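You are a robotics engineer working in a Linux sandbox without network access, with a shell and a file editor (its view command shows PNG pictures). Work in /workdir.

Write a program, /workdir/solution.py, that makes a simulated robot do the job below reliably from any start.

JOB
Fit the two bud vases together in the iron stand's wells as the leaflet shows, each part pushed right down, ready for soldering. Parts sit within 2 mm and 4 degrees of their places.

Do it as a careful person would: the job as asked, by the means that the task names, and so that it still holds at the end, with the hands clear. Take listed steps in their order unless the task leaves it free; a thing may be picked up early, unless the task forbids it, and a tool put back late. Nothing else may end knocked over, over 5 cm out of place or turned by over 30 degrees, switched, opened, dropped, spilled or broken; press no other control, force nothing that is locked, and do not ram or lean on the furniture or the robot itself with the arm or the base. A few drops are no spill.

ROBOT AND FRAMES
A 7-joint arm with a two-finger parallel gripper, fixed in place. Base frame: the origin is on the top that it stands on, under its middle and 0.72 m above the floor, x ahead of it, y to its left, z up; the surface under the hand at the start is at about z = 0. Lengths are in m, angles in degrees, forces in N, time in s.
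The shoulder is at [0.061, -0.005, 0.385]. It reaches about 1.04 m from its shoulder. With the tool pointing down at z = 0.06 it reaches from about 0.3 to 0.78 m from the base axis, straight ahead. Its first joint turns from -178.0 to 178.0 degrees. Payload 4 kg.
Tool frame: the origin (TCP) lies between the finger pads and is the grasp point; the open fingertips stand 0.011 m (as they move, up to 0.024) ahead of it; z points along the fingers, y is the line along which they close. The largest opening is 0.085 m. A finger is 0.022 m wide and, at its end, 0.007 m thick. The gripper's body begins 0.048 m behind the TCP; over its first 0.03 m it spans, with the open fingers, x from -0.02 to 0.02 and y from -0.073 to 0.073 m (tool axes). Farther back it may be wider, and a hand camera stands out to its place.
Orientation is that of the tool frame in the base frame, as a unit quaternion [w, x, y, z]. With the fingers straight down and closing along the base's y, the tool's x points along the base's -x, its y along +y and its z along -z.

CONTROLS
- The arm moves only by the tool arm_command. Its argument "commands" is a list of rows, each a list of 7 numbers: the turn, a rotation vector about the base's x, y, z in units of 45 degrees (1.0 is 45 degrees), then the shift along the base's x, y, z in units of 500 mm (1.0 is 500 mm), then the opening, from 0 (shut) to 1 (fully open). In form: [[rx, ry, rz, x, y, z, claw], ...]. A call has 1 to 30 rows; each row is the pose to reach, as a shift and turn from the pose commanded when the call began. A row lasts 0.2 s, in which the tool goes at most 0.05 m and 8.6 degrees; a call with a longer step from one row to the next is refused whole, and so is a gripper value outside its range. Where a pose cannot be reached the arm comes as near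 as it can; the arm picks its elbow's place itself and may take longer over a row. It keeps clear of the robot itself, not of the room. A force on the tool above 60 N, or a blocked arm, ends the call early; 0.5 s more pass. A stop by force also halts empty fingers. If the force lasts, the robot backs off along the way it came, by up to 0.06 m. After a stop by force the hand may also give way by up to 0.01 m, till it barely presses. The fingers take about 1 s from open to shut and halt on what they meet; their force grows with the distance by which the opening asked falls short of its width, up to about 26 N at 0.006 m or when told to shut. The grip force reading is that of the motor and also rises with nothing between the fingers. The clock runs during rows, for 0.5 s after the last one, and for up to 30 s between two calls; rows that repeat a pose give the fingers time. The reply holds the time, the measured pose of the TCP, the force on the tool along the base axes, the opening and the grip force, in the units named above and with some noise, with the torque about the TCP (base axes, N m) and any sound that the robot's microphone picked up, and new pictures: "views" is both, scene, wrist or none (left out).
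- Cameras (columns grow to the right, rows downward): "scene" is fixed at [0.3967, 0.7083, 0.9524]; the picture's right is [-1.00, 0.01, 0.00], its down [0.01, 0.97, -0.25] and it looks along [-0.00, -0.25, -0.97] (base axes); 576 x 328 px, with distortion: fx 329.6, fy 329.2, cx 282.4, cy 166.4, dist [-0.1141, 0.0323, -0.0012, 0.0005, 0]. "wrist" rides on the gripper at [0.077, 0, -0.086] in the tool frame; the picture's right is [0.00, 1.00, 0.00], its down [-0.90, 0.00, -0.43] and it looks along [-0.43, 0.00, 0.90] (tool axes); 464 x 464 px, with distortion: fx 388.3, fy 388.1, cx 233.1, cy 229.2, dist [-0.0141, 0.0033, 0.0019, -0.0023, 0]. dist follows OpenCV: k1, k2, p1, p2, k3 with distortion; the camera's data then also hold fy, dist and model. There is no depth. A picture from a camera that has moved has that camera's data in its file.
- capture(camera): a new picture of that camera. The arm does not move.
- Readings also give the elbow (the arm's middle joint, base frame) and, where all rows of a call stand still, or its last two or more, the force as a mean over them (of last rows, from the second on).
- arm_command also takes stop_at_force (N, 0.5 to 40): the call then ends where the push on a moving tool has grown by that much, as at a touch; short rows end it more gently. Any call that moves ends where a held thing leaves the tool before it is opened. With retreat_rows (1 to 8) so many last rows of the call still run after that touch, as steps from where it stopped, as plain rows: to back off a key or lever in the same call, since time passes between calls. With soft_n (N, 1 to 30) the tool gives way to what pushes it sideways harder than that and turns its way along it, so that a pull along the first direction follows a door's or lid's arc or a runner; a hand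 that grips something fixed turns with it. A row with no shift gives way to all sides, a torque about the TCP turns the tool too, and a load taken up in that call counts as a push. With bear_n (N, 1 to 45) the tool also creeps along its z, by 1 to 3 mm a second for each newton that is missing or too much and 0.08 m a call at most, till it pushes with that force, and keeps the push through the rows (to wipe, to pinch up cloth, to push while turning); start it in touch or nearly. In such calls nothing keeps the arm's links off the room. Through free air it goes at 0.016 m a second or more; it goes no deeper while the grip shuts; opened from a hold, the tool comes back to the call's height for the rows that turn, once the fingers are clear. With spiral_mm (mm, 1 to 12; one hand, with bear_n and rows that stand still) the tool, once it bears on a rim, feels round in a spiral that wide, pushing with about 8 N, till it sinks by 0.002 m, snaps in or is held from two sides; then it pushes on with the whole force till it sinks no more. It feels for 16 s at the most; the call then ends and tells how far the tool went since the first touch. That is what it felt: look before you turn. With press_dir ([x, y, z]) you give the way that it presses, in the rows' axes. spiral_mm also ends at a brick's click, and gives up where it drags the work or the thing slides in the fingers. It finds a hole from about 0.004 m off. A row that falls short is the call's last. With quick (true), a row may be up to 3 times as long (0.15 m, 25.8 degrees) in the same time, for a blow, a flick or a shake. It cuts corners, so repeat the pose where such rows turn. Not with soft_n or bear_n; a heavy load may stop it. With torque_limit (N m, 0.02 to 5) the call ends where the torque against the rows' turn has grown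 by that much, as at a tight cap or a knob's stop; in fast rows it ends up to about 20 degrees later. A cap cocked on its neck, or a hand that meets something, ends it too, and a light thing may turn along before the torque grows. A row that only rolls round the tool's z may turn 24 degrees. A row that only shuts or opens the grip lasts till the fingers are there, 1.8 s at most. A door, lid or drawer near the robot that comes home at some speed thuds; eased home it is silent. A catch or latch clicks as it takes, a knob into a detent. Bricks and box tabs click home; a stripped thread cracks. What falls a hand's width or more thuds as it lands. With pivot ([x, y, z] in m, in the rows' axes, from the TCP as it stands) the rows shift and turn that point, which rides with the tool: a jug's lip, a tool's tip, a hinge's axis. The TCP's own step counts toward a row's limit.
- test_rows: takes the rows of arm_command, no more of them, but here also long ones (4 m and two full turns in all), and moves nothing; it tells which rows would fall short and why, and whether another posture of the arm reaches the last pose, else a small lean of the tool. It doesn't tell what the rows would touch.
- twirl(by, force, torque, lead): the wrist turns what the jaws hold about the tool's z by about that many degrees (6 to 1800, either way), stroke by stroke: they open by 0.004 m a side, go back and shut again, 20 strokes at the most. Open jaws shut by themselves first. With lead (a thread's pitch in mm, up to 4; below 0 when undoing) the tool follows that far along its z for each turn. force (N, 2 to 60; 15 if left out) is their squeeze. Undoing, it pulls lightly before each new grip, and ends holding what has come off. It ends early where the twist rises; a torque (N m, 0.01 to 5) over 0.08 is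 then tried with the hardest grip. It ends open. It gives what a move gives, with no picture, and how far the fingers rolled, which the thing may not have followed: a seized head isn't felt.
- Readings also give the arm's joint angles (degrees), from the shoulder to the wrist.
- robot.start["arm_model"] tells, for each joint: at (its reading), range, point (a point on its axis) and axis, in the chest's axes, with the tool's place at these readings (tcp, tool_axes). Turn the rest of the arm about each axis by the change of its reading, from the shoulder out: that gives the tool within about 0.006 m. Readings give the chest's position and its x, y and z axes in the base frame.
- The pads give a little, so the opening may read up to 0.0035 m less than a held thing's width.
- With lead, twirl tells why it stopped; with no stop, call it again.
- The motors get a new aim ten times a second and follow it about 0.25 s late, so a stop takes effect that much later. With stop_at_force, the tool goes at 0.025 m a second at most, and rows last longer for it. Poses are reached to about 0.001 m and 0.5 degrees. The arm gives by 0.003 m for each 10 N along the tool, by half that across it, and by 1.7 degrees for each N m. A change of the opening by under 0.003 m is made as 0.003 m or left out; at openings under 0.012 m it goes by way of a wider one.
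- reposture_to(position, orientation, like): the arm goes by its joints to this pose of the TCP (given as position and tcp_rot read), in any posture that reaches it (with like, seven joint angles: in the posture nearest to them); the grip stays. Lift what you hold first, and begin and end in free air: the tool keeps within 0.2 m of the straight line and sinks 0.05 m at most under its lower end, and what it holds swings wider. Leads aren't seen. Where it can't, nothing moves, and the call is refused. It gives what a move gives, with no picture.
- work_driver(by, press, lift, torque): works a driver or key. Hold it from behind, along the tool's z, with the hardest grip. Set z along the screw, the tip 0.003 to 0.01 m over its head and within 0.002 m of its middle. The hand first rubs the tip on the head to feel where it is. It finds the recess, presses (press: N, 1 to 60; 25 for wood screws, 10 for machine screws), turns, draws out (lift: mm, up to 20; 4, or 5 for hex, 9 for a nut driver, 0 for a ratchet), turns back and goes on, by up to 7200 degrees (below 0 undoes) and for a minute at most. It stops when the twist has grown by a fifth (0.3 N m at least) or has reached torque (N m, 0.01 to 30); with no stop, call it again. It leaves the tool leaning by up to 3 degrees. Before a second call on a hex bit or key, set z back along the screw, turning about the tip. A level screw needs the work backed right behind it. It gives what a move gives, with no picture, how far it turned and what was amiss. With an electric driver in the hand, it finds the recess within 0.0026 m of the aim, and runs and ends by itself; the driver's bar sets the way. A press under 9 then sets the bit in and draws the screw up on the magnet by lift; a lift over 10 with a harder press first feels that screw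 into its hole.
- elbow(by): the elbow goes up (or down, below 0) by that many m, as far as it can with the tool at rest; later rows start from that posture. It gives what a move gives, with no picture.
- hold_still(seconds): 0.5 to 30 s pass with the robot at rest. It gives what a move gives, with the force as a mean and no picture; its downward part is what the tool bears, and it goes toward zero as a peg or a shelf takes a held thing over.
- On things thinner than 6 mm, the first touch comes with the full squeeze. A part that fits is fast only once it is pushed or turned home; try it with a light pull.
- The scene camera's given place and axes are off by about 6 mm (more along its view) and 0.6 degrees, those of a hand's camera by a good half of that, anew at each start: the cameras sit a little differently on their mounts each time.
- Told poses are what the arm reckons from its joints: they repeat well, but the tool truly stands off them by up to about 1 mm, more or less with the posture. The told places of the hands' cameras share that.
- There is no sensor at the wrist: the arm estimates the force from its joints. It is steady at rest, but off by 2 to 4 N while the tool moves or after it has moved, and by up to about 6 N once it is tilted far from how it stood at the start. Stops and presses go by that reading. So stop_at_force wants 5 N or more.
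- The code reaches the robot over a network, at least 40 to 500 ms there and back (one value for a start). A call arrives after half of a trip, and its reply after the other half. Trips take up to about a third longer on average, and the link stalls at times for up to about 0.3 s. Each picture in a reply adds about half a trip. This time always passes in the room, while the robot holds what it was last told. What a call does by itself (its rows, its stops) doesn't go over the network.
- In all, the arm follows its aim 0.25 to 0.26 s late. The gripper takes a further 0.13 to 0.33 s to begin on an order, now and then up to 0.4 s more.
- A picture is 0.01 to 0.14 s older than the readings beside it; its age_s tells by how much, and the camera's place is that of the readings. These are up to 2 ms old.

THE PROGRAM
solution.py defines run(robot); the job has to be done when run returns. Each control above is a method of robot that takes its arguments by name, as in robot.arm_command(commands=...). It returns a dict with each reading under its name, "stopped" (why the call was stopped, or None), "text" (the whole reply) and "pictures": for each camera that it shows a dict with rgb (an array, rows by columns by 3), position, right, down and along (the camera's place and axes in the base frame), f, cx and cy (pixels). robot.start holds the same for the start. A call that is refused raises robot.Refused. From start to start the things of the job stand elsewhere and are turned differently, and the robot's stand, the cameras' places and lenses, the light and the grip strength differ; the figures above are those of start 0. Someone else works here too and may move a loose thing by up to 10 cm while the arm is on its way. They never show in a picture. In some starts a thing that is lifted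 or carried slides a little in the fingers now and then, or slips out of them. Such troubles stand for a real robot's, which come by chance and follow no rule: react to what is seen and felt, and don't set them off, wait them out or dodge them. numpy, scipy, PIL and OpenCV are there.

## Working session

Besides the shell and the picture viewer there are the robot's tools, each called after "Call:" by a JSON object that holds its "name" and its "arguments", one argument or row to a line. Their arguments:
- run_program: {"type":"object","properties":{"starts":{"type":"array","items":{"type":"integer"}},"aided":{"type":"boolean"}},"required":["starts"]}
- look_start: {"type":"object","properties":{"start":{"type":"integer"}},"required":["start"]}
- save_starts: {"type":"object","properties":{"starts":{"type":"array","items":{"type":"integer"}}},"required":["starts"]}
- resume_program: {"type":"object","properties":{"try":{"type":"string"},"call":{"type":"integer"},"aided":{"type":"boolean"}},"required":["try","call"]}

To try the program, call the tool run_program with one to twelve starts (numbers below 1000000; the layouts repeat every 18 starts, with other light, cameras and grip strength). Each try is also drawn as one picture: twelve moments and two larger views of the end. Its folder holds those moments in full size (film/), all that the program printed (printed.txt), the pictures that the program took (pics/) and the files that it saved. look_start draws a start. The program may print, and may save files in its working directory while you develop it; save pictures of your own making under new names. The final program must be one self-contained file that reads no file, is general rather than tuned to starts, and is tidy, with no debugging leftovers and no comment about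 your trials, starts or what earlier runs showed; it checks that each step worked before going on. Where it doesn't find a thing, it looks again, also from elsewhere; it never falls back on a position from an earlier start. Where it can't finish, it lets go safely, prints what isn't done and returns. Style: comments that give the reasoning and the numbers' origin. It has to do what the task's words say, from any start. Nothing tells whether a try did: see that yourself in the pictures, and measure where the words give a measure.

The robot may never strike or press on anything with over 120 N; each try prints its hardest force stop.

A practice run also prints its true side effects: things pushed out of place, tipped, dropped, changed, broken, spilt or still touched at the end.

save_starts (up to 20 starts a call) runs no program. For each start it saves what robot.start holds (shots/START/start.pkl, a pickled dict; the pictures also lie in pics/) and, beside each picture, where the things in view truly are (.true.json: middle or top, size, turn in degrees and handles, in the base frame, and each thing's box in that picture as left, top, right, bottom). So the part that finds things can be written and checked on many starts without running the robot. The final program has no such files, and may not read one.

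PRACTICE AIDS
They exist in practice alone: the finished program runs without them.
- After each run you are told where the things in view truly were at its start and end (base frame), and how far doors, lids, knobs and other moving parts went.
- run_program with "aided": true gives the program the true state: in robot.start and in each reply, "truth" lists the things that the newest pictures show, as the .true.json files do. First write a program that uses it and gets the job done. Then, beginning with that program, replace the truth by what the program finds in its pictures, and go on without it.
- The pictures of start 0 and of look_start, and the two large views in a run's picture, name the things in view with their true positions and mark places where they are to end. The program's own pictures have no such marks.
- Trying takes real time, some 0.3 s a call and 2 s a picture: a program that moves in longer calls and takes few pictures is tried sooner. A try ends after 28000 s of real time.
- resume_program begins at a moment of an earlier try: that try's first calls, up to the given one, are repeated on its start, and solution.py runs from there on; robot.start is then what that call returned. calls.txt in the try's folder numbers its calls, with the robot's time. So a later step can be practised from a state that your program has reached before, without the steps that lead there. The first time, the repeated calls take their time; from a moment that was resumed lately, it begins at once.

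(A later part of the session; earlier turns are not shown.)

```bash
cd /workdir && wc -l src/*.py && cat tmp/build.py && cat src/p1_model.py src/p2_geometry.py
```

```text
   87 src/p1_model.py
  215 src/p2_geometry.py
  166 src/p3_vision.py
  211 src/p4_fit.py
  166 src/p5_arm.py
  276 src/p6_bench.py
  363 src/p7_job.py
 1484 total
import glob,sys
s=''.join(open(f).read() for f in sorted(glob.glob('/workdir/src/p[0-9]*.py')))
for extra in sys.argv[1:]: s+=open('/workdir/tmp/'+extra+'.py').read()
compile(s,'solution.py','exec'); open('/workdir/solution.py','w').write(s); print(len(s.splitlines()),'lines')
"""Fit two bud vases together in the wells of the iron stand.

Every part is turned, so its profile tells which edges it shows in any pose. All the seeing works
one way: draw those edges, and move the pose until they lie on the edges in the wrist picture. That
finds the parts, follows them in the fingers and checks them once they are placed. The force on the
tool tells whether a part has gone right down.

Lengths are in metres and angles in degrees, unless they are marked otherwise.
"""
from collections import Counter
from dataclasses import dataclass, replace
from functools import cached_property, lru_cache
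from itertools import product

import cv2
import numpy as np
from scipy.optimize import least_squares
from scipy.spatial.transform import Rotation

MM = 1e-3
UP = np.array([0.0, 0.0, 1.0])

# ---------------------------------------------------------------- the things of the job
# Their sizes are measured from close pictures. Only their places are left to be found.

BOARD_TOP = 0.012
BOARD_HALF = np.array([0.27, 0.12])
PEGS = ((0.233, 0.004), (0.226, -0.070))    # at each end of the board: along it, away from the robot
PEG_RADIUS, PEG_TOP = 0.006, 0.020
STAND_TOP = 0.034                           # the stand is in the board's middle, in line with it
STAND_HALF = np.array([0.078, 0.034])
WELL_OFFSET, WELL_RADIUS, WELL_DEPTH = 0.045, 0.0246, 0.006
SIDES = (-1, 1)                             # the two wells


@dataclass(frozen=True, eq=False)
class Kind:
    name: str
    profile: np.ndarray     # corners of the outline, (radius, height), from the bottom up
    bores: np.ndarray       # radii of the holes in the bottom and top faces
    ledge: float            # height of the face that the next part rests on
    grip: float             # height at which the pads hold it
    overlap: float          # how far the fingertips go past that
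    leans: tuple            # how far its axis leans when it has fallen over (the profile's hull)
    brass: bool

    @property
    def height(self):
        return self.profile[-1, 1]

    def radius(self, height):
        return np.interp(height, self.profile[:, 1], self.profile[:, 0])

    @property
    def width(self):
        return 2 * self.radius(self.grip)


def kind_in_mm(name, profile, bores, ledge, grip, overlap, leans, brass=False):
    sizes = (np.array(size) * MM for size in (profile, bores, ledge, grip, overlap))
    return Kind(name, *sizes, leans, brass)


FOOT = kind_in_mm(
    'foot', [(23, 0), (24, 1), (24, 14.7), (20.5, 18), (14, 21.5), (10.1, 24), (10.1, 27.7),
             (6.4, 27.7), (6.4, 45.4), (5, 47)],
    bores=(0, 3.8), ledge=27.7, grip=39, overlap=8.5, leans=(90, 120))
BEAD = kind_in_mm(
    'bead', [(11.6, 0), (13.4, 2.1), (13.9, 5), (13.4, 7.9), (11.6, 10)],
    bores=(7.9, 7.9), ledge=10, grip=5, overlap=3, leans=(90,), brass=True)
BELLY = kind_in_mm(
    'belly', [(13.2, 0), (13.4, 10), (17.4, 28), (22.9, 48), (26.6, 64), (27.1, 78), (23.1, 78),
              (23.1, 83.3), (21.5, 85)],
    bores=(7.9, 20.5), ledge=78, grip=71, overlap=13, leans=(78, 180))
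SHOULDER = kind_in_mm(
    'shoulder', [(27.2, 0), (26.8, 7.3), (25.4, 14.2), (18, 21), (10.6, 26), (10.6, 29), (6.4, 29),
                 (6.4, 46.4), (5, 48)],
    bores=(24.5, 3.8), ledge=29, grip=40, overlap=8, leans=(97, 120))
NECK = kind_in_mm(
    'neck', [(11, 0), (9.5, 9), (9.3, 18), (9.5, 27), (11, 36), (6.4, 36), (6.4, 43.4), (5, 45)],
    bores=(7.9, 3.8), ledge=36, grip=35, overlap=20, leans=(90,))
MOUTH = kind_in_mm(
    'mouth', [(12, 0), (12, 11), (14, 18), (22.1, 26.7), (21.3, 28)],
    bores=(7.9, 0), ledge=28, grip=26.7, overlap=11, leans=(69, 180), brass=True)

# The leaflet's order. Each of its steps is done in both wells before the next one.
STEPS = (FOOT, BEAD, BELLY, SHOULDER, BEAD, NECK, MOUTH)


# ---------------------------------------------------------------- geometry

def unit(v):
    return v / np.linalg.norm(v, axis=-1, keepdims=True)


def turn(rotvec):
    return Rotation.from_rotvec(rotvec).as_matrix()


def heading(degrees):
    return np.array([np.cos(np.radians(degrees)), np.sin(np.radians(degrees)), 0.0])


def bearing(v):
    return np.degrees(np.arctan2(v[1], v[0]))


def nearest_turn(degrees, to):
    """The same angle, give or take whole turns, that is nearest to another."""
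    return to + (degrees - to + 180) % 360 - 180


def grid(*axes):
    """All combinations of evenly spaced values; each axis is (low, high, step)."""
    values = [np.linspace(low, high, round((high - low) / step) + 1) for low, high, step in axes]
    return np.stack(np.meshgrid(*values, indexing='ij'), -1).reshape(-1, len(axes))


PAD_HALF, FINGER_THICKNESS = 0.011, 0.0075


def fingertip(width):
    """How far the fingertips stand ahead of the TCP. The fingers swing on 57 mm links, which
    gives the stated 11 mm when open and 24 mm when nearly shut."""
    return 0.024 - 0.057 * (1 - np.sqrt(1 - ((width / 2 - 0.006) / 0.057) ** 2))


def finger_boxes(width):
    """The pad, finger, knuckle and links on the tool's +y side, each as (low corner, high corner)."""
    tip, inner = fingertip(width), width / 2
    outer = min(0.074, 0.060 + width / 6)
    return [((-PAD_HALF, inner, tip - 0.038), (PAD_HALF, inner + FINGER_THICKNESS, tip)),
            ((-0.008, inner + 0.005, tip - 0.045), (0.008, inner + 0.014, tip - 0.012)),
            ((-0.014, inner + 0.002, tip - 0.060), (0.014, inner + 0.016, tip - 0.037)),
            ((-0.014, inner + 0.002, tip - 0.060), (0.014, inner + 0.032, tip - 0.044)),
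            ((-0.020, 0, -0.110), (0.020, outer, tip - 0.055))]


# The +y halves of the two cameras and of the plug at the hand's back, measured from pictures of
# the hand. Then the wrist, as (radius, from z, to z).
BODY_BOXES = [((0.030, 0, -0.135), (0.100, 0.022, -0.076)),
              ((0.000, 0, -0.190), (0.080, 0.048, -0.128)),
              ((-0.053, 0, -0.120), (-0.030, 0.018, -0.081))]
WRIST_CYLINDERS = [(0.039, -0.250, -0.078), (0.048, -0.350, -0.250)]


@lru_cache(maxsize=100)
def hand_points(width):
    """Points all over the outside of the hand, in the tool frame."""
    points = []
    for low, high in finger_boxes(width) + BODY_BOXES:
        box = grid(*((a, b, min(b - a, 0.01)) for a, b in zip(low, high)))
        points.append(box[(np.isclose(box, low) | np.isclose(box, high)).any(1)])
    for radius, back, front in WRIST_CYLINDERS:
        angle, z = grid((0, np.pi, 0.2), (back, front, 0.01)).T
        points.append(np.c_[radius * np.cos(angle), radius * np.sin(angle), z])
    points = np.vstack(points)
    return np.vstack([points, points * [1, -1, 1]])


@dataclass(frozen=True, eq=False)
class Part:
    """A turned part: the middle of its bottom face and the direction from there to its top."""
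    kind: Kind
    base: np.ndarray
    axis: np.ndarray

    @property
    def middle(self):
        return self.at(self.kind.height / 2)

    @property
    def lean(self):
        return np.degrees(np.arccos(np.clip(self.axis[2], -1, 1)))

    @property
    def lying(self):
        return 30 < self.lean < 150

    def at(self, height):
        return self.base + np.multiply.outer(height, self.axis)

    def moved(self, rotation, shift):
        return Part(self.kind, rotation @ self.base + shift, rotation @ self.axis)

    @cached_property
    def rings(self):
        """Points round its cross-sections, a millimetre apart."""
        heights = np.linspace(0, self.kind.height, round(self.kind.height / MM) + 1)
        level = unit(np.cross(UP, self.axis) + 1e-9 * heading(0))
        angles = np.radians(np.arange(0, 360, 15))[:, None]
        circle = np.cos(angles) * level + np.sin(angles) * np.cross(self.axis, level)
        return self.at(heights)[:, None] + self.kind.radius(heights)[:, None, None] * circle

    @property
    def outside(self):
        return self.rings[::4].reshape(-1, 3)

    @property
    def bottom(self):
        return self.rings[..., 2].min()

    @property
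    def top(self):
        return self.rings[..., 2].max()

    def depth(self, points):
        """How deep the points lie in the part, taken as solid; negative outside."""
        z = (points - self.base) @ self.axis
        r = np.sqrt(np.maximum(((points - self.base) ** 2).sum(-1) - z * z, 0))
        return np.minimum(self.kind.radius(z) - r, np.minimum(z, self.kind.height - z))

    def runs_into(self, other):
        """Whether the axis of either part runs through the other, so that both can't be there."""
        return any(a.depth(b.at(np.linspace(0.1, 0.9, 9) * b.kind.height)).max() > -3 * MM
                   for a, b in ((self, other), (other, self)))

    def edges(self, eye, spacing):
        """Points and tangents of the lines that show from the eye: the outline, the sharp
        creases and the bores in the end faces. Nothing is hidden yet."""
        h = (eye - self.base) @ self.axis
        out = eye - self.base - h * self.axis + 1e-9
        rho, e1 = np.linalg.norm(out), unit(out)
        frame = np.array([e1, np.cross(self.axis, e1), self.axis])
        corners = np.vstack([[0, 0], self.kind.profile, [0, self.kind.height]])
        runs = np.diff(corners, axis=0)
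        normals = unit(runs)[:, ::-1] * [1, -1]
        rows = []                                   # radius, height, angle, tangent (r, angle, z)

        def ring(r, z, keep):
            a = np.linspace(0, 2 * np.pi, int(2 * np.pi * r / spacing) + 4, endpoint=False)
            rows.extend((r, z, angle, 0, 1, 0) for angle in a[keep(a)])

        def facing(i, r, z, angle):
            return normals[i, 0] * (rho * np.cos(angle) - r) + normals[i, 1] * (h - z) > 0

        for i in range(1, len(runs)):
            r, z = corners[i]
            if normals[i - 1, 0] * normals[i, 1] > normals[i - 1, 1] * normals[i, 0]:   # convex
                sharp = normals[i - 1] @ normals[i] < 0.77                      # over 40 degrees
                join = np.logical_or if sharp else np.logical_xor
                ring(r, z, lambda a: join(facing(i - 1, r, z, a), facing(i, r, z, a)))
            if normals[i, 0] > 0.01:                # the two lines where the sight grazes a cone
                cos = (r - normals[i, 1] / normals[i, 0] * (h - z)) / rho
                count = round(np.linalg.norm(runs[i]) / spacing) if abs(cos) < 1 else 0
                rows.extend((*(corners[i] + (k + 0.5) / count * runs[i]), side * np.arccos(cos),
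                             runs[i, 0], 0, runs[i, 1]) for k in range(count) for side in SIDES)
        if h < 0 and self.kind.bores[0]:
            ring(self.kind.bores[0], 0, np.isfinite)
        if h > self.kind.height and self.kind.bores[1]:
            ring(self.kind.bores[1], self.kind.height, np.isfinite)
        r, z, a, dr, da, dz = np.array(rows).T
        c, s = np.cos(a), np.sin(a)
        return (self.base + np.c_[r * c, r * s, z] @ frame,
                unit(np.c_[dr * c - da * s, dr * s + da * c, dz]) @ frame)


def resting(kind, leans):
    """The kind's poses on a level surface, over the origin; lying ones every 15 degrees round."""
    parts = []
    for lean in leans:
        sin, cos = np.sin(np.radians(lean)), np.cos(np.radians(lean))
        for direction in range(0, 360, 15 if lean % 180 else 360):
            part = Part(kind, np.zeros(3), sin * heading(direction) + cos * UP)
            parts.append(replace(part, base=-np.append(part.middle[:2], part.bottom)))
    return parts


@dataclass(frozen=True, eq=False)
class Stand:
    """The iron stand: the middle of its top face and the direction through its wells."""
    middle: np.ndarray
    axis: np.ndarray

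    @property
    def frame(self):
        return np.array([self.axis, np.cross(UP, self.axis), UP])

    def well(self, side):
        return self.middle + side * WELL_OFFSET * self.axis

    def moved(self, rotation, shift):
        return Stand(rotation @ self.middle + shift, rotation @ self.axis)

    def depth(self, points):
        """How deep the points lie in the stand, taken as solid; negative outside."""
        local = (points - self.middle) @ self.frame.T
        return np.minimum((STAND_HALF - abs(local[..., :2])).min(-1), -local[..., 2])

    def edges(self, eye, spacing):
        """The rims of the top face and of the wells, which show from anywhere above."""
        a = np.arange(0, 2 * np.pi, spacing / WELL_RADIUS)
        points, tangents = [], []
        for side in SIDES:
            points.append(WELL_RADIUS * np.c_[np.cos(a), np.sin(a)] + [side * WELL_OFFSET, 0])
            tangents.append(np.c_[-np.sin(a), np.cos(a)])
            for along, across in (np.eye(2), np.eye(2)[::-1]):
                t = np.arange(spacing - STAND_HALF @ along, STAND_HALF @ along, spacing)
                points.append(np.outer(t, along) + side * STAND_HALF * across)
                tangents.append(np.tile(along, (len(t), 1)))
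        level = self.frame[:2]
        return self.middle + np.vstack(points) @ level, np.vstack(tangents) @ level
```

```bash
cd /workdir && cat src/p7_job.py
```

```text
# ---------------------------------------------------------------- the job

SURVEY_HEIGHT = 0.30    # the fingers then pass over finished vases and the leaflet
SEATED = 4 * MM         # a part that has caught on a rim stays 6 mm or more above its seat
EMPTY = 6 * MM          # shut fingers hold nothing below this; the thinnest spigot is twice as wide
PATIENCE = 6            # setbacks in a row before giving up

# Along the board, turn and height of the hand: with the stand at both sides of the picture, and
# close up with the hand turned as it is for fitting.
CALIBRATION_VIEWS = ((-0.13, 0, SURVEY_HEIGHT), (0.13, 0, SURVEY_HEIGHT),
                     (0.02, -90, 0.17), (0, 0, 0.17), (-0.02, 90, 0.17))


class Fitter:
    def __init__(self, robot):
        self.robot, self.arm = robot, Arm(robot)
        self.bench = None
        self.held = None            # the part in the fingers, in the tool frame
        self.surveyed = False       # whether nothing has been handled since the last survey
        self.suspect = None         # the vase whose top part may not be where it should

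    # ------------------------------------------------ getting about

    def body(self, opening):
        """The hand and what it holds, as points in the tool frame. A part that is held crosswise
        may swing down about the line between the pads."""
        if not self.held:
            return np.vstack([hand_points(opening), hand_points(self.arm.opening)])
        outside, width = self.held.outside, self.arm.reply['width']
        pivot = np.array([0, 0, fingertip(width)])
        swings = (0,) if self.held.lean > 150 else np.linspace(-1.5, 1.5, 7)
        return np.vstack([hand_points(round(width, 3))]
                         + [pivot + (outside - pivot) @ turn([0, swing, 0]) for swing in swings])

    def travel(self, goal, opening=FULL_OPENING):
        """Go straight up, across above everything, and down toward the goal as far as the air
        is free. An empty hand takes the given opening on the way."""
        arm, relief, body = self.arm, Relief(self.bench), self.body(opening)
        poses = [arm.pose] + arm.pose.path(arm.pose.route(goal), 0.02, 6)
        needed = np.array([max(relief.clear_height(pose, body), pose.place[2]) for pose in poses])
        # Be up at each height 25 mm before it is needed, and stay there as long after.
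        places = np.array([pose.place[:2] for pose in poses])
        apart = np.linalg.norm(places[:, None] - places, axis=-1)
        heights = (needed - 2 * np.maximum(apart - 0.025, 0)).max(1)
        if arm.pose.place[2] < heights[0] - 5 * MM:
            arm.go(arm.pose.at_height(heights[0]), step=0.025)
        if not self.held:
            arm.opening = opening
        arm.go(*map(Pose.at_height, poses[1:], heights[1:]), goal.at_height(needed[-1]))

    def first_in_reach(self, options, pose_of):
        """The first option whose pose the arm can come down to, or None."""
        return next((option for option in options[:30] if self.arm.reaches(pose_of(option))), None)

    def look_from(self, pose, opening=FULL_OPENING):
        """Take the empty hand there, or as near as it reaches, and take a picture."""
        self.travel(pose.drawn_in(), opening)
        if self.arm.contorted:
            self.travel(Pose(self.bench.middle, self.bench.outward).at_height(0.42))
            self.arm.untangle()
            self.travel(pose.drawn_in(), opening)
        return self.arm.look()

    def look_at(self, place, turn_by, height):
        """A picture of a place with the open hand out of the way, from a side given by the turn."""
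        yaw = self.bench.outward + turn_by
        # The camera looks back toward the fingers, so a high hand has to stand farther out.
        out = 0.3 * (height - 0.17) * heading(yaw)
        return self.look_from(Pose(place + out, yaw).at_height(height))

    # ------------------------------------------------ finding things

    def find_bench(self):
        """Find the stand roughly in the scene picture, then exactly with the wrist camera."""
        picture, ruled_out = self.robot.start['pictures']['scene'], []
        for _ in range(4):
            middle, direction = find_board(picture, ruled_out)
            self.bench = Bench(Stand(np.append(middle[:2], STAND_TOP), direction))
            view = self.look_at(middle, 0, SURVEY_HEIGHT + 0.03)
            stand = find_stand(view, self.bench.stand, 0.06)
            if view.agreement(stand)[0] > PLAUSIBLE:
                self.bench = Bench(stand)
                views = [view] + [self.look_at(self.bench.to_base([u, 0, 0]), by, height)
                                  for u, by, height in CALIBRATION_VIEWS]
                stand = calibrate(views, self.bench.stand)
                if np.mean([view.agreement(stand)[0] for view in views]) > PLAUSIBLE:
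                    self.bench = Bench(stand)
                    return
            ruled_out.append(middle)
            picture = self.robot.capture(camera='scene')['pictures']['scene']
        self.bench = None
        raise Setback('the stand was not found')

    def survey(self, least_rounds):
        """Find all the loose parts: from above the board first, and as long as any is missing,
        from other sides and over the table round it."""
        bench, views = self.bench, []
        rounds = ([(-0.16, 0, 0), (0, 0, 0), (0.16, 0, 0)],         # along, outward, turn
                  [(0.17, 0, 70), (0.03, 0, -70), (-0.03, 0, 70), (-0.17, 0, -70)],
                  [(-0.28, 0.06, -30), (-0.1, 0.13, 0), (0.1, 0.13, 0), (0.28, 0.06, 30)])
        for done, stations in enumerate(rounds, 1):
            new = [self.look_at(bench.to_base([u, v, 0]), by, SURVEY_HEIGHT) for u, v, by in stations]
            if not views:
                self.check_stand(new)
            views += new
            if take_stock(bench, views, new) and done >= least_rounds:
                break
        self.surveyed = True

    def check_stand(self, views):
        """If the stand has been moved, find it again; the vases go with it."""
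        bench, old, view = self.bench, self.bench.stand, views[1]
        found = find_stand(view, old, 0.12)
        if view.agreement(found)[0] > view.agreement(old)[0] + 0.15:
            bench.stand = new = refine(views, found, sliding(found))
            rotation = new.frame.T @ old.frame
            for vase in bench.vases.values():
                vase[:] = [part.moved(rotation, new.middle - rotation @ old.middle) for part in vase]

    def confirm(self, part, view):
        """Find a loose part in a fresh picture, and bring its pose up to date."""
        bench, others = self.bench, self.bench.others(part)
        seen = locate([view], part, others)
        if likeness([view], seen, others) < PLAUSIBLE:
            bench.refuted.append(part)
            raise Setback(f'a {part.kind.name} is not where it was')
        bench.loose[bench.loose.index(part)] = seen
        return seen

    def check_neighbours(self, view, part):
        """A part that has gone from its place may now be in the hand's way."""
        for other in self.bench.loose:
            rest = self.bench.others(other)
            if other is not part and view.agreement(other, rest)[1] > 0.8:
                if likeness([view], locate([view], other, rest, 4 * MM), rest) < PLAUSIBLE - 0.05:
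                    raise Setback(f'a {other.kind.name} has been moved')

    def inspect(self, side):
        """See that a vase's top part is in its place, if need be from several sides. If it is
        not, it counts as a loose part again."""
        vase, well = self.bench.vases[side], self.bench.stand.well(side)
        others = self.bench.others(vase[-1])
        for turn_by in (-90 * side, 0, 90 * side):
            view = self.look_from(Pose(well, self.bench.outward + turn_by).at_height(vase[-1].top + 0.07))
            seen = locate([view], vase[-1], others, 3 * MM)
            if likeness([view], seen, others) > PLAUSIBLE \
                    and np.linalg.norm((seen.base - well)[:2]) < 3.5 * MM:
                vase[-1] = replace(seen, base=(seen.base + vase[-1].base) / 2)
                return
        raise Setback(f'a {vase.pop().kind.name} is not in its place')

    # ------------------------------------------------ handling parts

    def plan_grip(self, part):
        return self.first_in_reach(grips(self.bench, part), lambda grip: grip.pose(part))

    def choose(self, kind):
        """The part to take next, and its grip. Of that kind it is the one nearest the wells, while
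        the vases are still low. The bellies leave the hand no room within 70 mm of a well, so that
        is cleared first. And if the hand can get at none, it takes a part that lies in the way."""
        def nearby(places, limit, parts):
            apart = {part: min((np.linalg.norm((part.middle - place)[:2]) for place in places),
                               default=np.inf) for part in parts}
            return [part for part in sorted(apart, key=apart.get) if apart[part] < limit]

        wells, loose = [self.bench.stand.well(side) for side in SIDES], self.bench.loose
        wanted = nearby(wells, np.inf, [part for part in loose if part.kind is kind])
        others = [part for part in loose if part.kind is not kind]
        cramped = nearby(wells, 0.07, others) if kind is BELLY else []
        for part in cramped + wanted + nearby([part.middle for part in wanted], 0.1, others):
            grip = self.plan_grip(part)
            if grip:
                return part, grip
        raise Setback(f'no {kind.name} was found that the hand can get at')

    def pick(self, part, grip):
        """Take a loose part, looking at it again at each stage of the way down. Returns the grip."""
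        arm, bench, kind = self.arm, self.bench, part.kind
        view = self.look_from(Pose(part.middle, grip.angles[0]).at_height(part.top + 0.09), grip.opening)
        part = self.confirm(part, view)
        if not self.surveyed:
            self.check_neighbours(view, part)
        self.surveyed = False
        grip = self.plan_grip(part) or grip
        self.travel(grip.pose(part), grip.opening)
        for rises in ((0.045,), (0.03, 0)):
            if any(arm.feel(grip.pose(part).shifted(rise * UP)) for rise in rises):
                raise Setback(f'the hand met something on its way down to a {kind.name}')
            part = self.confirm(part, arm.look())
        arm.feel(grip.pose(part))

        # The pads give by up to 3.5 mm.
        if abs(arm.set_fingers(0) - grip.width + MM) > 4 * MM:
            arm.set_fingers(grip.opening)
            bench.refuted.append(part)
            raise Setback(f'the fingers did not close on a {kind.name}')
        bench.loose.remove(part)
        view = arm.look()
        self.hold(view, locate([view], part, bench.others(), 3 * MM))
        arm.go(arm.pose.shifted(0.02 * UP), step=0.01)
        return grip

    def hold(self, view, part):
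        self.held = part.moved(view.tool.T, -view.tool.T @ view.tcp)

    def follow(self):
        """See how the part sits in the fingers now; returns it in the base frame, and the view."""
        view = self.arm.look()
        if view.width < EMPTY:
            raise Setback(f'a {self.held.kind.name} slipped out of the fingers')
        part = follow_in_hand(view, self.held.moved(view.tool, view.tcp))
        self.hold(view, part)
        return part, view

    def bring(self, side):
        """Bring the held part upright over a vase, a little aside so that the camera sees past it.
        Returns the yaw and the opening to fit it with, and where to aim its base."""
        for _ in range(3):
            seating = self.first_in_reach(seatings(self.bench, self.held, side), lambda s: s[0])
            if not seating:
                raise Setback(f'a {self.held.kind.name} cannot be fitted as it is held')
            pose, opening = seating
            rise = self.bench.summit(side) + 0.06 - self.bench.seat(side)[2]
            self.travel(pose.shifted(rise * UP - 0.035 * heading(pose.yaw)))
            part, view = self.follow()
            if part.lean < 10:
                return pose.yaw, opening, self.aim(view, part, side)
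        raise Setback(f'a {part.kind.name} swings in the fingers')

    def aim(self, view, part, side):
        """Each joint has about a millimetre of play, which would add up if each part were centred
        on the last. So aim at the well's axis, as far as the play on the joint below allows."""
        bench, seat = self.bench, self.bench.seat(side)
        spigots = [below for below in bench.vases[side] if below.kind is not BEAD]
        thing = spigots[-1] if spigots else bench.stand
        others = bench.others(thing) + [part]
        seen = refine([view], thing, sliding(thing), others, (4, 3, 2, 1.5))
        agreed, in_sight = view.agreement(seen, others)
        if in_sight < 0.3:
            seen = thing
        elif agreed < PLAUSIBLE - 0.05:
            self.suspect = side
            raise Setback('the vase is not as it was left')
        joint = (seen.base + thing.base) / 2 if spigots else (seen.well(side) + seat) / 2
        off = (joint - seat) * [1, 1, 0]
        return seat + off * (1 - 0.8 * MM / max(np.linalg.norm(off), 0.8 * MM))

    def fit(self, side):
        """Put the held part on a vase, push it right down and let go."""
        arm, kind = self.arm, self.held.kind
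        yaw, opening, seat = self.bring(side)
        hover = np.append(seat[:2], self.bench.summit(side) + 0.015)
        arm.go(erecting(self.held, hover, yaw).at_height(arm.pose.place[2]))

        def gap():
            return arm.measured().carry(self.held.base)[2] - seat[2]

        for force in (10, 14, 18):
            for _ in range(3):
                arm.feel(erecting(self.held, hover, yaw))
                part, _ = self.follow()
                if part.lean < 2.5 and np.linalg.norm(part.base - hover) < 4 * MM:
                    break
            lined_up = arm.pose.shifted(hover - part.base)
            arm.feel(lined_up.shifted(-0.011 * UP))
            arm.feel(lined_up.shifted(seat - hover - 5 * MM * UP), force=6, step=1.5 * MM)
            if gap() > SEATED:
                arm.spiral(force)
            if gap() < SEATED:
                # The arm is a spring of 2 N a millimetre: this pushes with 8 N more, then eases.
                touching = arm.pose
                arm.run(touching.path([touching.shifted(-4 * MM * UP)], 2 * MM, 7))
                arm.run(arm.pose.path([touching], 2 * MM, 7))
                part, _ = self.follow()             # in case only the fingers went down
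                if abs(part.base[2] - seat[2]) < SEATED:
                    self.let_go(opening)
                    self.bench.vases[side].append(Part(kind, seat, UP))
                    self.inspect(side)
                    return
        self.suspect = side
        raise Setback(f'a {kind.name} would not go down')

    def let_go(self, opening):
        self.held = None
        if self.arm.set_fingers(opening) < opening - 4 * MM:
            self.arm.set_fingers(opening)
        self.arm.go(self.arm.pose.shifted(0.04 * UP), step=0.015)

    def set_down(self):
        """Put the held part down on the board, to be taken afresh."""
        arm = self.arm
        opening = min(arm.reply['width'] + 0.015, FULL_OPENING)
        hand = open_hand(opening, arm.reply['width'])
        pose = self.first_in_reach(lay_downs(self.bench, self.held, hand), lambda pose: pose)
        if not pose:
            raise Setback('there is no free spot to put a part down')
        self.travel(pose)
        arm.feel(pose.shifted(-3 * MM * UP), force=6, step=3 * MM)
        self.let_go(opening)

    def free_hand(self):
        if self.held and self.arm.set_fingers(0) > EMPTY:
            self.set_down()
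        self.held = None

    # ------------------------------------------------ the whole

    def recover(self, setbacks):
        """Free the hand and find out how things stand; more thoroughly after more setbacks."""
        self.free_hand()
        if not self.bench:
            self.find_bench()
        self.survey(least_rounds=setbacks)
        side, self.suspect = self.suspect, None
        if side and self.bench.vases[side]:
            self.inspect(side)

    def build(self):
        """Work through the leaflet's steps. After a setback, look round and go on from there."""
        setbacks, progress, settled = Counter(), 0, False
        while True:
            try:
                if not settled:
                    self.recover(setbacks[progress])
                    settled = True
                vases = self.bench.vases
                side = min(SIDES, key=lambda side: len(vases[side]))
                if len(vases[side]) == len(STEPS):
                    for side in SIDES:
                        self.inspect(side)
                    return
                kind = STEPS[len(vases[side])]
                grip = self.pick(*self.choose(kind))
                if self.held.kind is not kind or grip.height != kind.grip:
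                    raise Setback(f'a {self.held.kind.name} has to be put down elsewhere first')
                self.fit(side)
            except Setback as setback:
                print(f'Setback: {setback}.')
                settled, progress = False, len(self.bench.built) if self.bench else 0
                setbacks[progress] += 1
                if setbacks[progress] > PATIENCE:
                    return

    def finish(self):
        """Take the empty hand clear, and tell what is not done."""
        if not self.bench:
            print('Not done: the stand was not found, and no part was touched.')
            return
        try:
            self.free_hand()
            self.travel(Pose(self.bench.to_base([0, 0.1, SURVEY_HEIGHT + 0.03]), self.bench.outward))
        except Setback as setback:
            print(f'The hand could not be taken clear: {setback}.')
        left = ', '.join(f'{n} x {kind.name}' for kind, n in self.bench.left_to_fit().items())
        print(f'Not done: still to be fitted are {left}.' if left else 'Both vases are fitted.')


def run(robot):
    fitter = Fitter(robot)
    fitter.build()
    fitter.finish()
```

```bash
cd /workdir && cat src/p5_arm.py src/p6_bench.py
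```

```text
# ---------------------------------------------------------------- the arm

FULL_OPENING = 0.085
SHOULDER_JOINT = np.array([0.061, -0.005, 0.385])
WRIST_JOINT = np.array([0, 0, -0.31])       # in the tool frame, from the arm's model
EASY_REACH = 0.71       # from shoulder to wrist, with the elbow still bent by 30 degrees


class Setback(Exception):
    """A step has not worked. The robot has to look round again before it goes on."""


@dataclass(frozen=True, eq=False)
class Pose:
    """A pose of the tool. With no tilt or roll it points straight down, its camera toward the
    yaw. A positive tilt turns it about the fingers' closing line, lowering the camera."""
    place: np.ndarray
    yaw: float
    tilt: float = 0.0
    roll: float = 0.0

    @cached_property
    def axes(self):
        euler = Rotation.from_euler('ZXY', [self.yaw, self.roll, self.tilt], degrees=True)
        return euler.as_matrix() * [1, -1, -1]

    def shifted(self, by):
        return replace(self, place=self.place + by)

    def at_height(self, z):
        return replace(self, place=np.append(self.place[:2], z))

    def carry(self, points):
        """From the tool frame to the base frame."""
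        return points @ self.axes.T + self.place

    @property
    def overreach(self):
        """How much farther out the wrist is than the arm easily reaches."""
        wrist = self.carry(WRIST_JOINT) - SHOULDER_JOINT
        return max(np.linalg.norm(wrist[:2]) - np.sqrt(EASY_REACH ** 2 - wrist[2] ** 2), 0)

    def drawn_in(self):
        return self.shifted(-self.overreach * heading(bearing(self.place - SHOULDER_JOINT)))

    def path(self, goals, step, turn_step):
        """Poses from here through the goals, at most so far and so many degrees apart."""
        corners = np.array([[*p.place, p.yaw, p.tilt, p.roll] for p in (self, *goals)])
        poses = []
        for here, way in zip(corners, np.diff(corners, axis=0)):
            n = 1 + int(max(np.linalg.norm(way[:3]) / step, np.linalg.norm(way[3:]) / turn_step))
            poses += [Pose(x[:3], *x[3:]) for x in np.linspace(here, here + way, n + 1)[1:]]
        return poses

    def route(self, goal):
        """The corners of a safe way to a far pose. A tilted hand that turned would circle round
        the line of the forearm and flip the wrist over, so it straightens up first. And high
        over the vases the arm reaches less far."""
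        if abs(goal.yaw - self.yaw) < 45 and np.linalg.norm((goal.place - self.place)[:2]) < 0.06:
            return [goal]
        return [Pose(pose.place, pose.yaw).at_height(0.28).drawn_in().at_height(pose.place[2])
                for pose in (self, goal)] + [goal]


def erecting(held, base, yaw):
    """The pose in which a held part (given in the tool frame) stands upright on the given base."""
    x, y, z = held.axis * [1, -1, -1]
    pose = Pose(base, yaw, -np.degrees(np.arctan2(x, z)), np.degrees(np.arcsin(y)))
    return pose.shifted(-pose.axes @ held.base)


class Arm:
    """Moves to poses in the base frame. Rows count from the pose last commanded, so it keeps that."""

    def __init__(self, robot):
        self.robot, self.reply, self.mount = robot, robot.start, Mount(robot.start)
        self.opening = FULL_OPENING
        # The last joint tells which way round the wrist is wound.
        self.pose = self.measured(bearing(self.reply['position']) + self.reply['joint angles'][6])

    def measured(self, near_yaw=None):
        euler = Rotation.from_matrix(tool_axes(self.reply) * [1, -1, -1])
        yaw, roll, tilt = euler.as_euler('ZXY', degrees=True)
        yaw = nearest_turn(yaw, self.pose.yaw if near_yaw is None else near_yaw)
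        return Pose(np.array(self.reply['position']), yaw, tilt, roll)

    def rows(self, poses):
        """The rows for a path. Its turns count on past 180 degrees, so that they keep their way."""
        turns = [np.zeros(3)]
        for pose in poses:
            short = Rotation.from_matrix(pose.axes @ self.pose.axes.T).as_rotvec(degrees=True)
            ways = short, short - 360 * unit(short + 1e-12)
            turns.append(min(ways, key=lambda way: np.linalg.norm(way - turns[-1])))
        shifts = np.array([pose.place for pose in poses]) - self.pose.place
        claw = np.full(len(poses), min(self.opening / FULL_OPENING, 1))
        return np.c_[np.array(turns[1:]) / 45, shifts / 0.5, claw].tolist()

    def reaches(self, goal):
        """Whether the arm can come down to that pose."""
        above = goal.shifted(0.1 * UP)
        poses = self.pose.path(self.pose.route(above) + [goal], 0.2, 40)
        return 'would fall short' not in self.robot.test_rows(commands=self.rows(poses))['text']

    def run(self, poses, **options):
        """Go through the poses. Returns why the arm stopped early, or None."""
        for first in range(0, len(poses), 24):      # 24 rows turn by less than half a turn
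            some = poses[first:first + 24]
            try:
                self.reply = self.robot.arm_command(commands=self.rows(some), **options)
            except self.robot.Refused as refusal:
                raise Setback(f'a move was refused: {refusal}') from refusal
            self.pose = some[-1]
            if self.reply['stopped'] or 'out of reach' in self.reply['text']:
                self.pose = self.measured()         # the next rows count from where it is
                return self.reply['stopped'] or 'fell short'
        return None

    def go(self, *goals, step=0.04):
        """Move through free air."""
        stopped = self.run(self.pose.path(goals, step, 7))
        if stopped:
            raise Setback(f'the arm {stopped}')

    def feel(self, goal, force=8, step=5 * MM):
        """Move slowly until something is touched; tells whether it was. The force reading is
        up to 4 N off in motion."""
        return bool(self.run(self.pose.path([goal], step, 2), stop_at_force=force))

    @property
    def contorted(self):
        """Whether the wrist has flipped over or the elbow has swung far round, which takes away
        much of the hand's range. That holds for a hand that points down, well above the table."""
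        angles = self.reply['joint angles']
        return angles[5] < 0 or abs(angles[2]) > 90

    def untangle(self):
        """Go back to the plain posture, elbow up. The tool swings by up to 0.2 m meanwhile."""
        azimuth = bearing(self.pose.place - SHOULDER_JOINT)
        try:
            self.reply = self.robot.reposture_to(
                position=self.reply['position'], orientation=self.reply['tcp_rot'],
                like=[azimuth, 30, 0, 75, 0, 75, self.pose.yaw - azimuth])
        except self.robot.Refused:
            return                                  # nothing has moved; make do as it is
        self.pose = self.measured()

    def spiral(self, force):
        """Bear down and feel round for the way in. It finds holes up to 4 mm off."""
        self.run(4 * [self.pose], bear_n=force, spiral_mm=3, press_dir=[0, 0, -1])
        self.pose = self.measured()

    def set_fingers(self, opening):
        """Open or shut the fingers and wait for them; returns the width between them."""
        self.opening = opening
        self.run(3 * [self.pose])
        return self.reply['width']

    def look(self):
        """Take a wrist picture at rest. That is also the time to take up any drift between the
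        pose kept here and the robot's."""
        self.run([self.pose], views='wrist')
        drift = np.array(self.reply['position']) - self.pose.place
        self.pose = self.pose.shifted(0.3 * drift) if abs(drift).max() < 4 * MM else self.measured()
        return View(self.reply, self.mount)


# ---------------------------------------------------------------- the bench, and room for the hand

YAWS = np.arange(-170, 171, 10)     # of the hand, about the outward direction
TALLEST = BOARD_TOP + BELLY.height  # no loose part stands higher, wherever it may have got to


class Bench:
    """What is known of the work place."""

    def __init__(self, stand):
        outward = nearest_turn(bearing(stand.axis) - 90, bearing(stand.middle))
        if abs(outward - bearing(stand.middle)) > 90:
            outward = nearest_turn(outward + 180, bearing(stand.middle))
        self.outward = outward                      # across the board, away from the robot
        self.middle = stand.middle * [1, 1, 0]
        self.frame = np.array([heading(outward + 90), heading(outward), UP])
        self.stand = Stand(stand.middle, self.frame[0])
        self.vases = {side: [] for side in SIDES}   # the parts in place, from the foot up
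        self.loose = []
        self.refuted = []                           # matches that a closer look did not bear out

    def to_base(self, local):
        """From board coordinates: along it, outward, and up from the table."""
        return self.middle + np.array(local) @ self.frame

    def to_board(self, points):
        return (points - self.middle) @ self.frame.T

    @property
    def built(self):
        return [part for side in SIDES for part in self.vases[side]]

    def others(self, part=None):
        return [other for other in self.built + self.loose if other is not part]

    def left_to_fit(self):
        return Counter(kind for side in SIDES for kind in STEPS[len(self.vases[side]):])

    def seat(self, side):
        """Where the base of that vase's next part belongs."""
        height = sum(part.kind.ledge for part in self.vases[side]) - WELL_DEPTH
        return self.stand.well(side) + height * UP

    def summit(self, side):
        """The highest point of that vase so far."""
        return max([STAND_TOP] + [part.top for part in self.vases[side]])

    def level(self, place):
        """The height of the surface at a place."""
        if self.stand.depth(np.append(place[:2], BOARD_TOP)) > 0:
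            return STAND_TOP
        return BOARD_TOP if (abs(self.to_board(place)[:2]) < BOARD_HALF).all() else 0.0

    def tiles(self, margin, z):
        """Places at a height, all over the board and a margin round it, short of the leaflet."""
        places = self.middle + grid((-0.6, 0.6, TILE), (-0.6, 0.6, TILE), (z, z, 1))
        local = self.to_board(places)[:, :2]
        return places[(abs(local) < BOARD_HALF + margin).all(1) & (local[:, 1] > -0.17)]

    def odd_places(self):
        """Where else a part may have landed: on the table round the board, or on the stand."""
        return np.array([place for z in (0.0, STAND_TOP) for place in self.tiles(0.09, z)
                         if any(self.level(place + TILE / 2 * np.array([x, y, 0])) == z
                                for x, y in product(SIDES, SIDES))])


def take_stock(bench, views, new_views):
    """Bring the list of loose parts up to date from these views; tells whether all are found."""
    wanted, built, scores = bench.left_to_fit(), bench.built, {}

    def weigh(guesses):
        """Add more matches, keep the best that can all be true, and tell what is still missing."""
        for guess in guesses:
            part = locate(views, guess, built)
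            if guess.bottom > STAND_TOP + MM or abs(guess.bottom - bench.level(part.middle)) < 7 * MM:
                # Fallen poses are many and the table is cluttered, so those match more by chance.
                doubts = ((part.lean > 30) + (bench.level(part.middle) < BOARD_TOP)
                          + sum(alike(part, other) for other in bench.refuted))
                scores[part] = likeness(views, part, built) - 0.07 * doubts
        bench.loose = []
        # The top of a neck looks like any other spigot, so the other kinds choose first.
        for part in sorted(scores, key=lambda part: 0.2 * (part.kind is NECK) - scores[part]):
            if (scores[part] > PLAUSIBLE
                    and sum(other.kind is part.kind for other in bench.loose) < wanted[part.kind]
                    and not any(part.runs_into(other) for other in bench.loose)):
                bench.loose.append(part)
        return wanted - Counter(part.kind for part in bench.loose if scores[part] > CONVINCING)

    def seek(kinds, places, fallen):
        known = built + [part for part in bench.loose if scores[part] > CONVINCING + 0.1]
        return [part for kind in kinds
                for part in search(new_views, resting(kind, kind.leans if fallen else (0,)),
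                                   places, known, 25 if fallen else 12)]

    # The likely comes first: where they were, standing on the board, and lying on it.
    board, elsewhere = bench.tiles(TILE / 2, BOARD_TOP), bench.odd_places()
    missing = weigh(bench.loose)
    missing = weigh(seek(missing, board, False))
    missing = weigh(seek(missing, board, True))
    on_vases = [Part(kind, np.append(bench.seat(side)[:2], z), UP)
                for side in SIDES for kind in STEPS[len(bench.vases[side]):][:1] if kind in missing
                for z in (bench.seat(side)[2], bench.summit(side))]
    missing = weigh(seek(missing, elsewhere, False) + on_vases)
    return not weigh(seek(missing, elsewhere, True))


class Relief:
    """A height map of the bench in 1 mm cells, grown by ever wider margins. The hand comes down
    on things from above, so whatever clears the map also has a clear way there."""
    HALF = np.array([500, 350])
    MARGINS = np.arange(2, 13, 2)

    def __init__(self, bench, without=None):
        self.bench = bench
        corners = np.array([[1, 1], [1, -1], [-1, -1], [-1, 1]])
        faces = [bench.to_base(np.c_[corners * BOARD_HALF, np.full(4, BOARD_TOP)]),
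                 bench.stand.middle + (corners * STAND_HALF) @ bench.stand.frame[:2]]
        faces += [bench.to_base(np.c_[corners * PEG_RADIUS + [side * u, v], np.full(4, PEG_TOP)])
                  for u, v in PEGS for side in SIDES]
        faces += [ring for part in bench.others(without) for ring in part.rings]
        heights = np.zeros(2 * self.HALF[::-1] + 1, np.float32)
        for face in sorted(faces, key=lambda face: face[:, 2].max()):
            cv2.fillConvexPoly(heights, self.cells(face), face[:, 2].max())
        along, outward = (np.arange(-h, h + 1, dtype=np.float32) * MM for h in self.HALF)
        # The leaflet leans back from 15 mm or more behind the board, and is 0.27 high.
        heights = np.maximum(heights, np.clip((-0.135 - outward) / 0.45, 0, 0.27)[:, None])
        disc = cv2.getStructuringElement(cv2.MORPH_ELLIPSE, (5, 5))
        layers = []
        for margin in self.MARGINS:
            # Heights are known far better than places, so they need little margin.
            heights = cv2.dilate(heights, disc) + 0.3 * MM
            if margin == 6:     # the dish and brush may be beyond the board's ends: rather keep off
                heights = np.where(abs(along) > 0.30, np.maximum(heights, 0.08), heights)
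            layers.append(heights)
        self.layers = np.array(layers)

    def cells(self, points):
        cells = np.round(self.bench.to_board(points)[:, :2] / MM) + self.HALF
        return np.clip(cells, 0, 2 * self.HALF).astype(np.int32)

    def under(self, points):
        u, v = self.cells(points).T
        return self.layers[:, v, u]

    def crowding(self, points):
        """The cost of being there: nothing with 12 mm of room, 5 with 6 mm, endless under 2 mm."""
        room = self.MARGINS[(points[:, 2] > self.under(points)).all(1)]
        return 60 / room.max() - 5 if len(room) else np.inf

    def clear_height(self, pose, points):
        """The height of the TCP at which the tool-frame points pass well over everything."""
        carried = pose.at_height(0).carry(points)
        return (np.maximum(self.under(carried)[-1], TALLEST) - carried[:, 2]).max() + 0.015


def tilt_cost(tilt):
    """A tilted hand sees less and feels less exactly."""
    return abs(tilt) / 10 + (tilt / 20) ** 2


def strain(pose):
    """The cost of a pose to the arm: for reaching far, and for winding the wrist's last joint
    toward its stops at 175 degrees."""
    wound = abs(pose.yaw - bearing(pose.place - SHOULDER_JOINT))
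    return 200 * pose.overreach + wound / 100 + max(wound - 140, 0) / 5 if wound < 180 else np.inf


def cheapest_first(options):
    return [option for cost, option in sorted(options, key=lambda o: o[0]) if cost < np.inf]


def square_to(part, height, yaw, tilt, roll):
    """A pose on a part's axis with the closing line square to it. For a lying part only two yaws
    will do, and the nearer is taken."""
    if part.lying:
        skew = np.degrees(np.arcsin(np.tan(np.radians(roll)) / np.tan(np.radians(part.lean))))
        yaw = min((nearest_turn(bearing(part.axis) + by, yaw) for by in (skew, 180 - skew)),
                  key=lambda square: abs(square - yaw))
    return Pose(part.at(height), yaw, tilt, roll)


@dataclass(frozen=True)
class Grip:
    """A way to take a part. The fingers always close across its axis, at some height on it."""
    height: float
    angles: tuple           # the hand's yaw, tilt and roll
    overlap: float          # how far the fingertips go past the axis
    width: float            # of the part, at its widest between the pads
    opening: float

    def pose(self, part):
        pose = square_to(part, self.height, *self.angles)
        return pose.shifted((self.overlap - fingertip(self.width)) * pose.axes[:, 2])


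def open_hand(opening, width):
    """The open hand, as far forward as its fingertips come when they close on that width."""
    return hand_points(opening) + [0, 0, fingertip(width) - fingertip(opening)]


def conceivable_grips(part, outward):
    """All grips that keep the fingertips off the surface. On a standing part they go as low as
    with an upright hand; on a fallen one, until a pad's corner is 2.5 mm over the surface."""
    kind, along = part.kind, np.arange(-30, 31) * MM
    heights, margins, yaws, rolls = [kind.grip], (0.018, 0.011), outward + YAWS, [0]
    if part.lean > 30:
        heights += [7 * MM, kind.height / 2]
    if part.lying:          # a rolled hand keeps one finger up, clear of what the part lies against
        margins, rolls = (0.026, 0.018, 0.011), range(-40, 41, 10)
        yaws = [nearest_turn(bearing(part.axis) + flip, outward) for flip in (0, 180)]
    for height, angles in product(heights, product(yaws, range(-60, 31, 10), rolls)):
        axes = square_to(part, height, *angles).axes
        depth, wishes = kind.overlap, [kind.overlap]
        if part.lean > 30:
            depth, wishes = part.at(height)[2] - part.bottom - 2.5 * MM, [11 * MM, 5 * MM]
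        across, _, ahead = np.outer(part.axis @ axes, along)
        for margin in margins:
            corner = PAD_HALF, kind.radius(height) + margin / 2 + FINGER_THICKNESS
            most = (depth - abs(axes[2, :2]) @ corner) / -axes[2, 2]
            for overlap in {min(wish, most) for wish in wishes if most > MM}:
                between = along[(abs(across) < PAD_HALF) & (ahead < overlap)]
                width = round(2 * kind.radius(height + between).max(), 4)
                yield Grip(height, angles, overlap, width, width + margin)


def grips(bench, part):
    """The ways to take a part, best first: with room round the hand, and with little tilt, both
    now and once the part is held upright. A part that is not taken at its proper height can only
    be turned and set down again."""
    relief, options = Relief(bench), []
    for grip in conceivable_grips(part, bench.outward):
        pose = grip.pose(part)
        upright = erecting(part.moved(pose.axes.T, 0), part.base, pose.yaw)
        # Dark parts show best with the pale board behind them.
        behind = abs(bench.to_board(part.base - 0.07 * heading(pose.yaw))[:2]) - BOARD_HALF
        options.append((relief.crowding(pose.carry(open_hand(grip.opening, grip.width)))
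                        + tilt_cost(pose.tilt) + tilt_cost(pose.roll) + tilt_cost(upright.tilt)
                        + 15 * MM / grip.overlap + 20 * (grip.height != part.kind.grip)
                        + 40 * max(*behind, 0) + strain(pose.shifted(0.1 * UP)), grip))
    return cheapest_first(options)


def seatings(bench, held, side):
    """The ways to put the held part on a vase and let go, best first, as (pose, opening). The
    fingers had best close across the stand, with the camera looking away from the other vase."""
    relief, width, options = Relief(bench), held.kind.width, []
    for opening, yaw in product((width + 0.018, width + 0.011), YAWS):
        pose = erecting(held, bench.seat(side), bench.outward + yaw)
        options.append((relief.crowding(pose.carry(hand_points(width)))
                        + relief.crowding(pose.carry(hand_points(opening)))
                        + abs(yaw + 90 * side) / 30 + strain(pose), (pose, opening)))
    return cheapest_first(options)


def lay_downs(bench, held, hand):
    """The poses in which to set the held part down on the board, best first: as nearly upright
    as the hand can turn it, and well away from everything else."""
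    relief, options = Relief(bench), []
    taken = np.array([part.middle for part in bench.others()] + [*map(bench.stand.well, SIDES)])
    spots = bench.tiles(-0.04, BOARD_TOP)
    rooms = np.linalg.norm((spots[:, None] - taken)[..., :2], axis=-1).min(1)
    for yaw in bench.outward + np.arange(-120, 121, 30):
        upright = erecting(held, np.zeros(3), yaw)
        for tilt in np.unique(np.clip(upright.tilt, np.arange(-60, 1, 10), np.arange(60, -1, -10))):
            pose = replace(upright, tilt=tilt)
            points = pose.carry(np.vstack([held.outside, hand]))
            middle, lowest = pose.carry(held.middle), points[:, 2].min()
            fall = pose.carry(held.outside)[:, 2].min() - lowest    # where the hand is the lower
            for spot, room in zip(spots, rooms):
                shift = spot - np.append(middle[:2], lowest)
                options.append((relief.crowding(points + shift + 3 * MM * UP) + 500 * fall
                                + abs(tilt - upright.tilt) / 2 + strain(pose.shifted(shift))
                                + 0.3 / room, pose.shifted(shift)))
    return cheapest_first(options)
```

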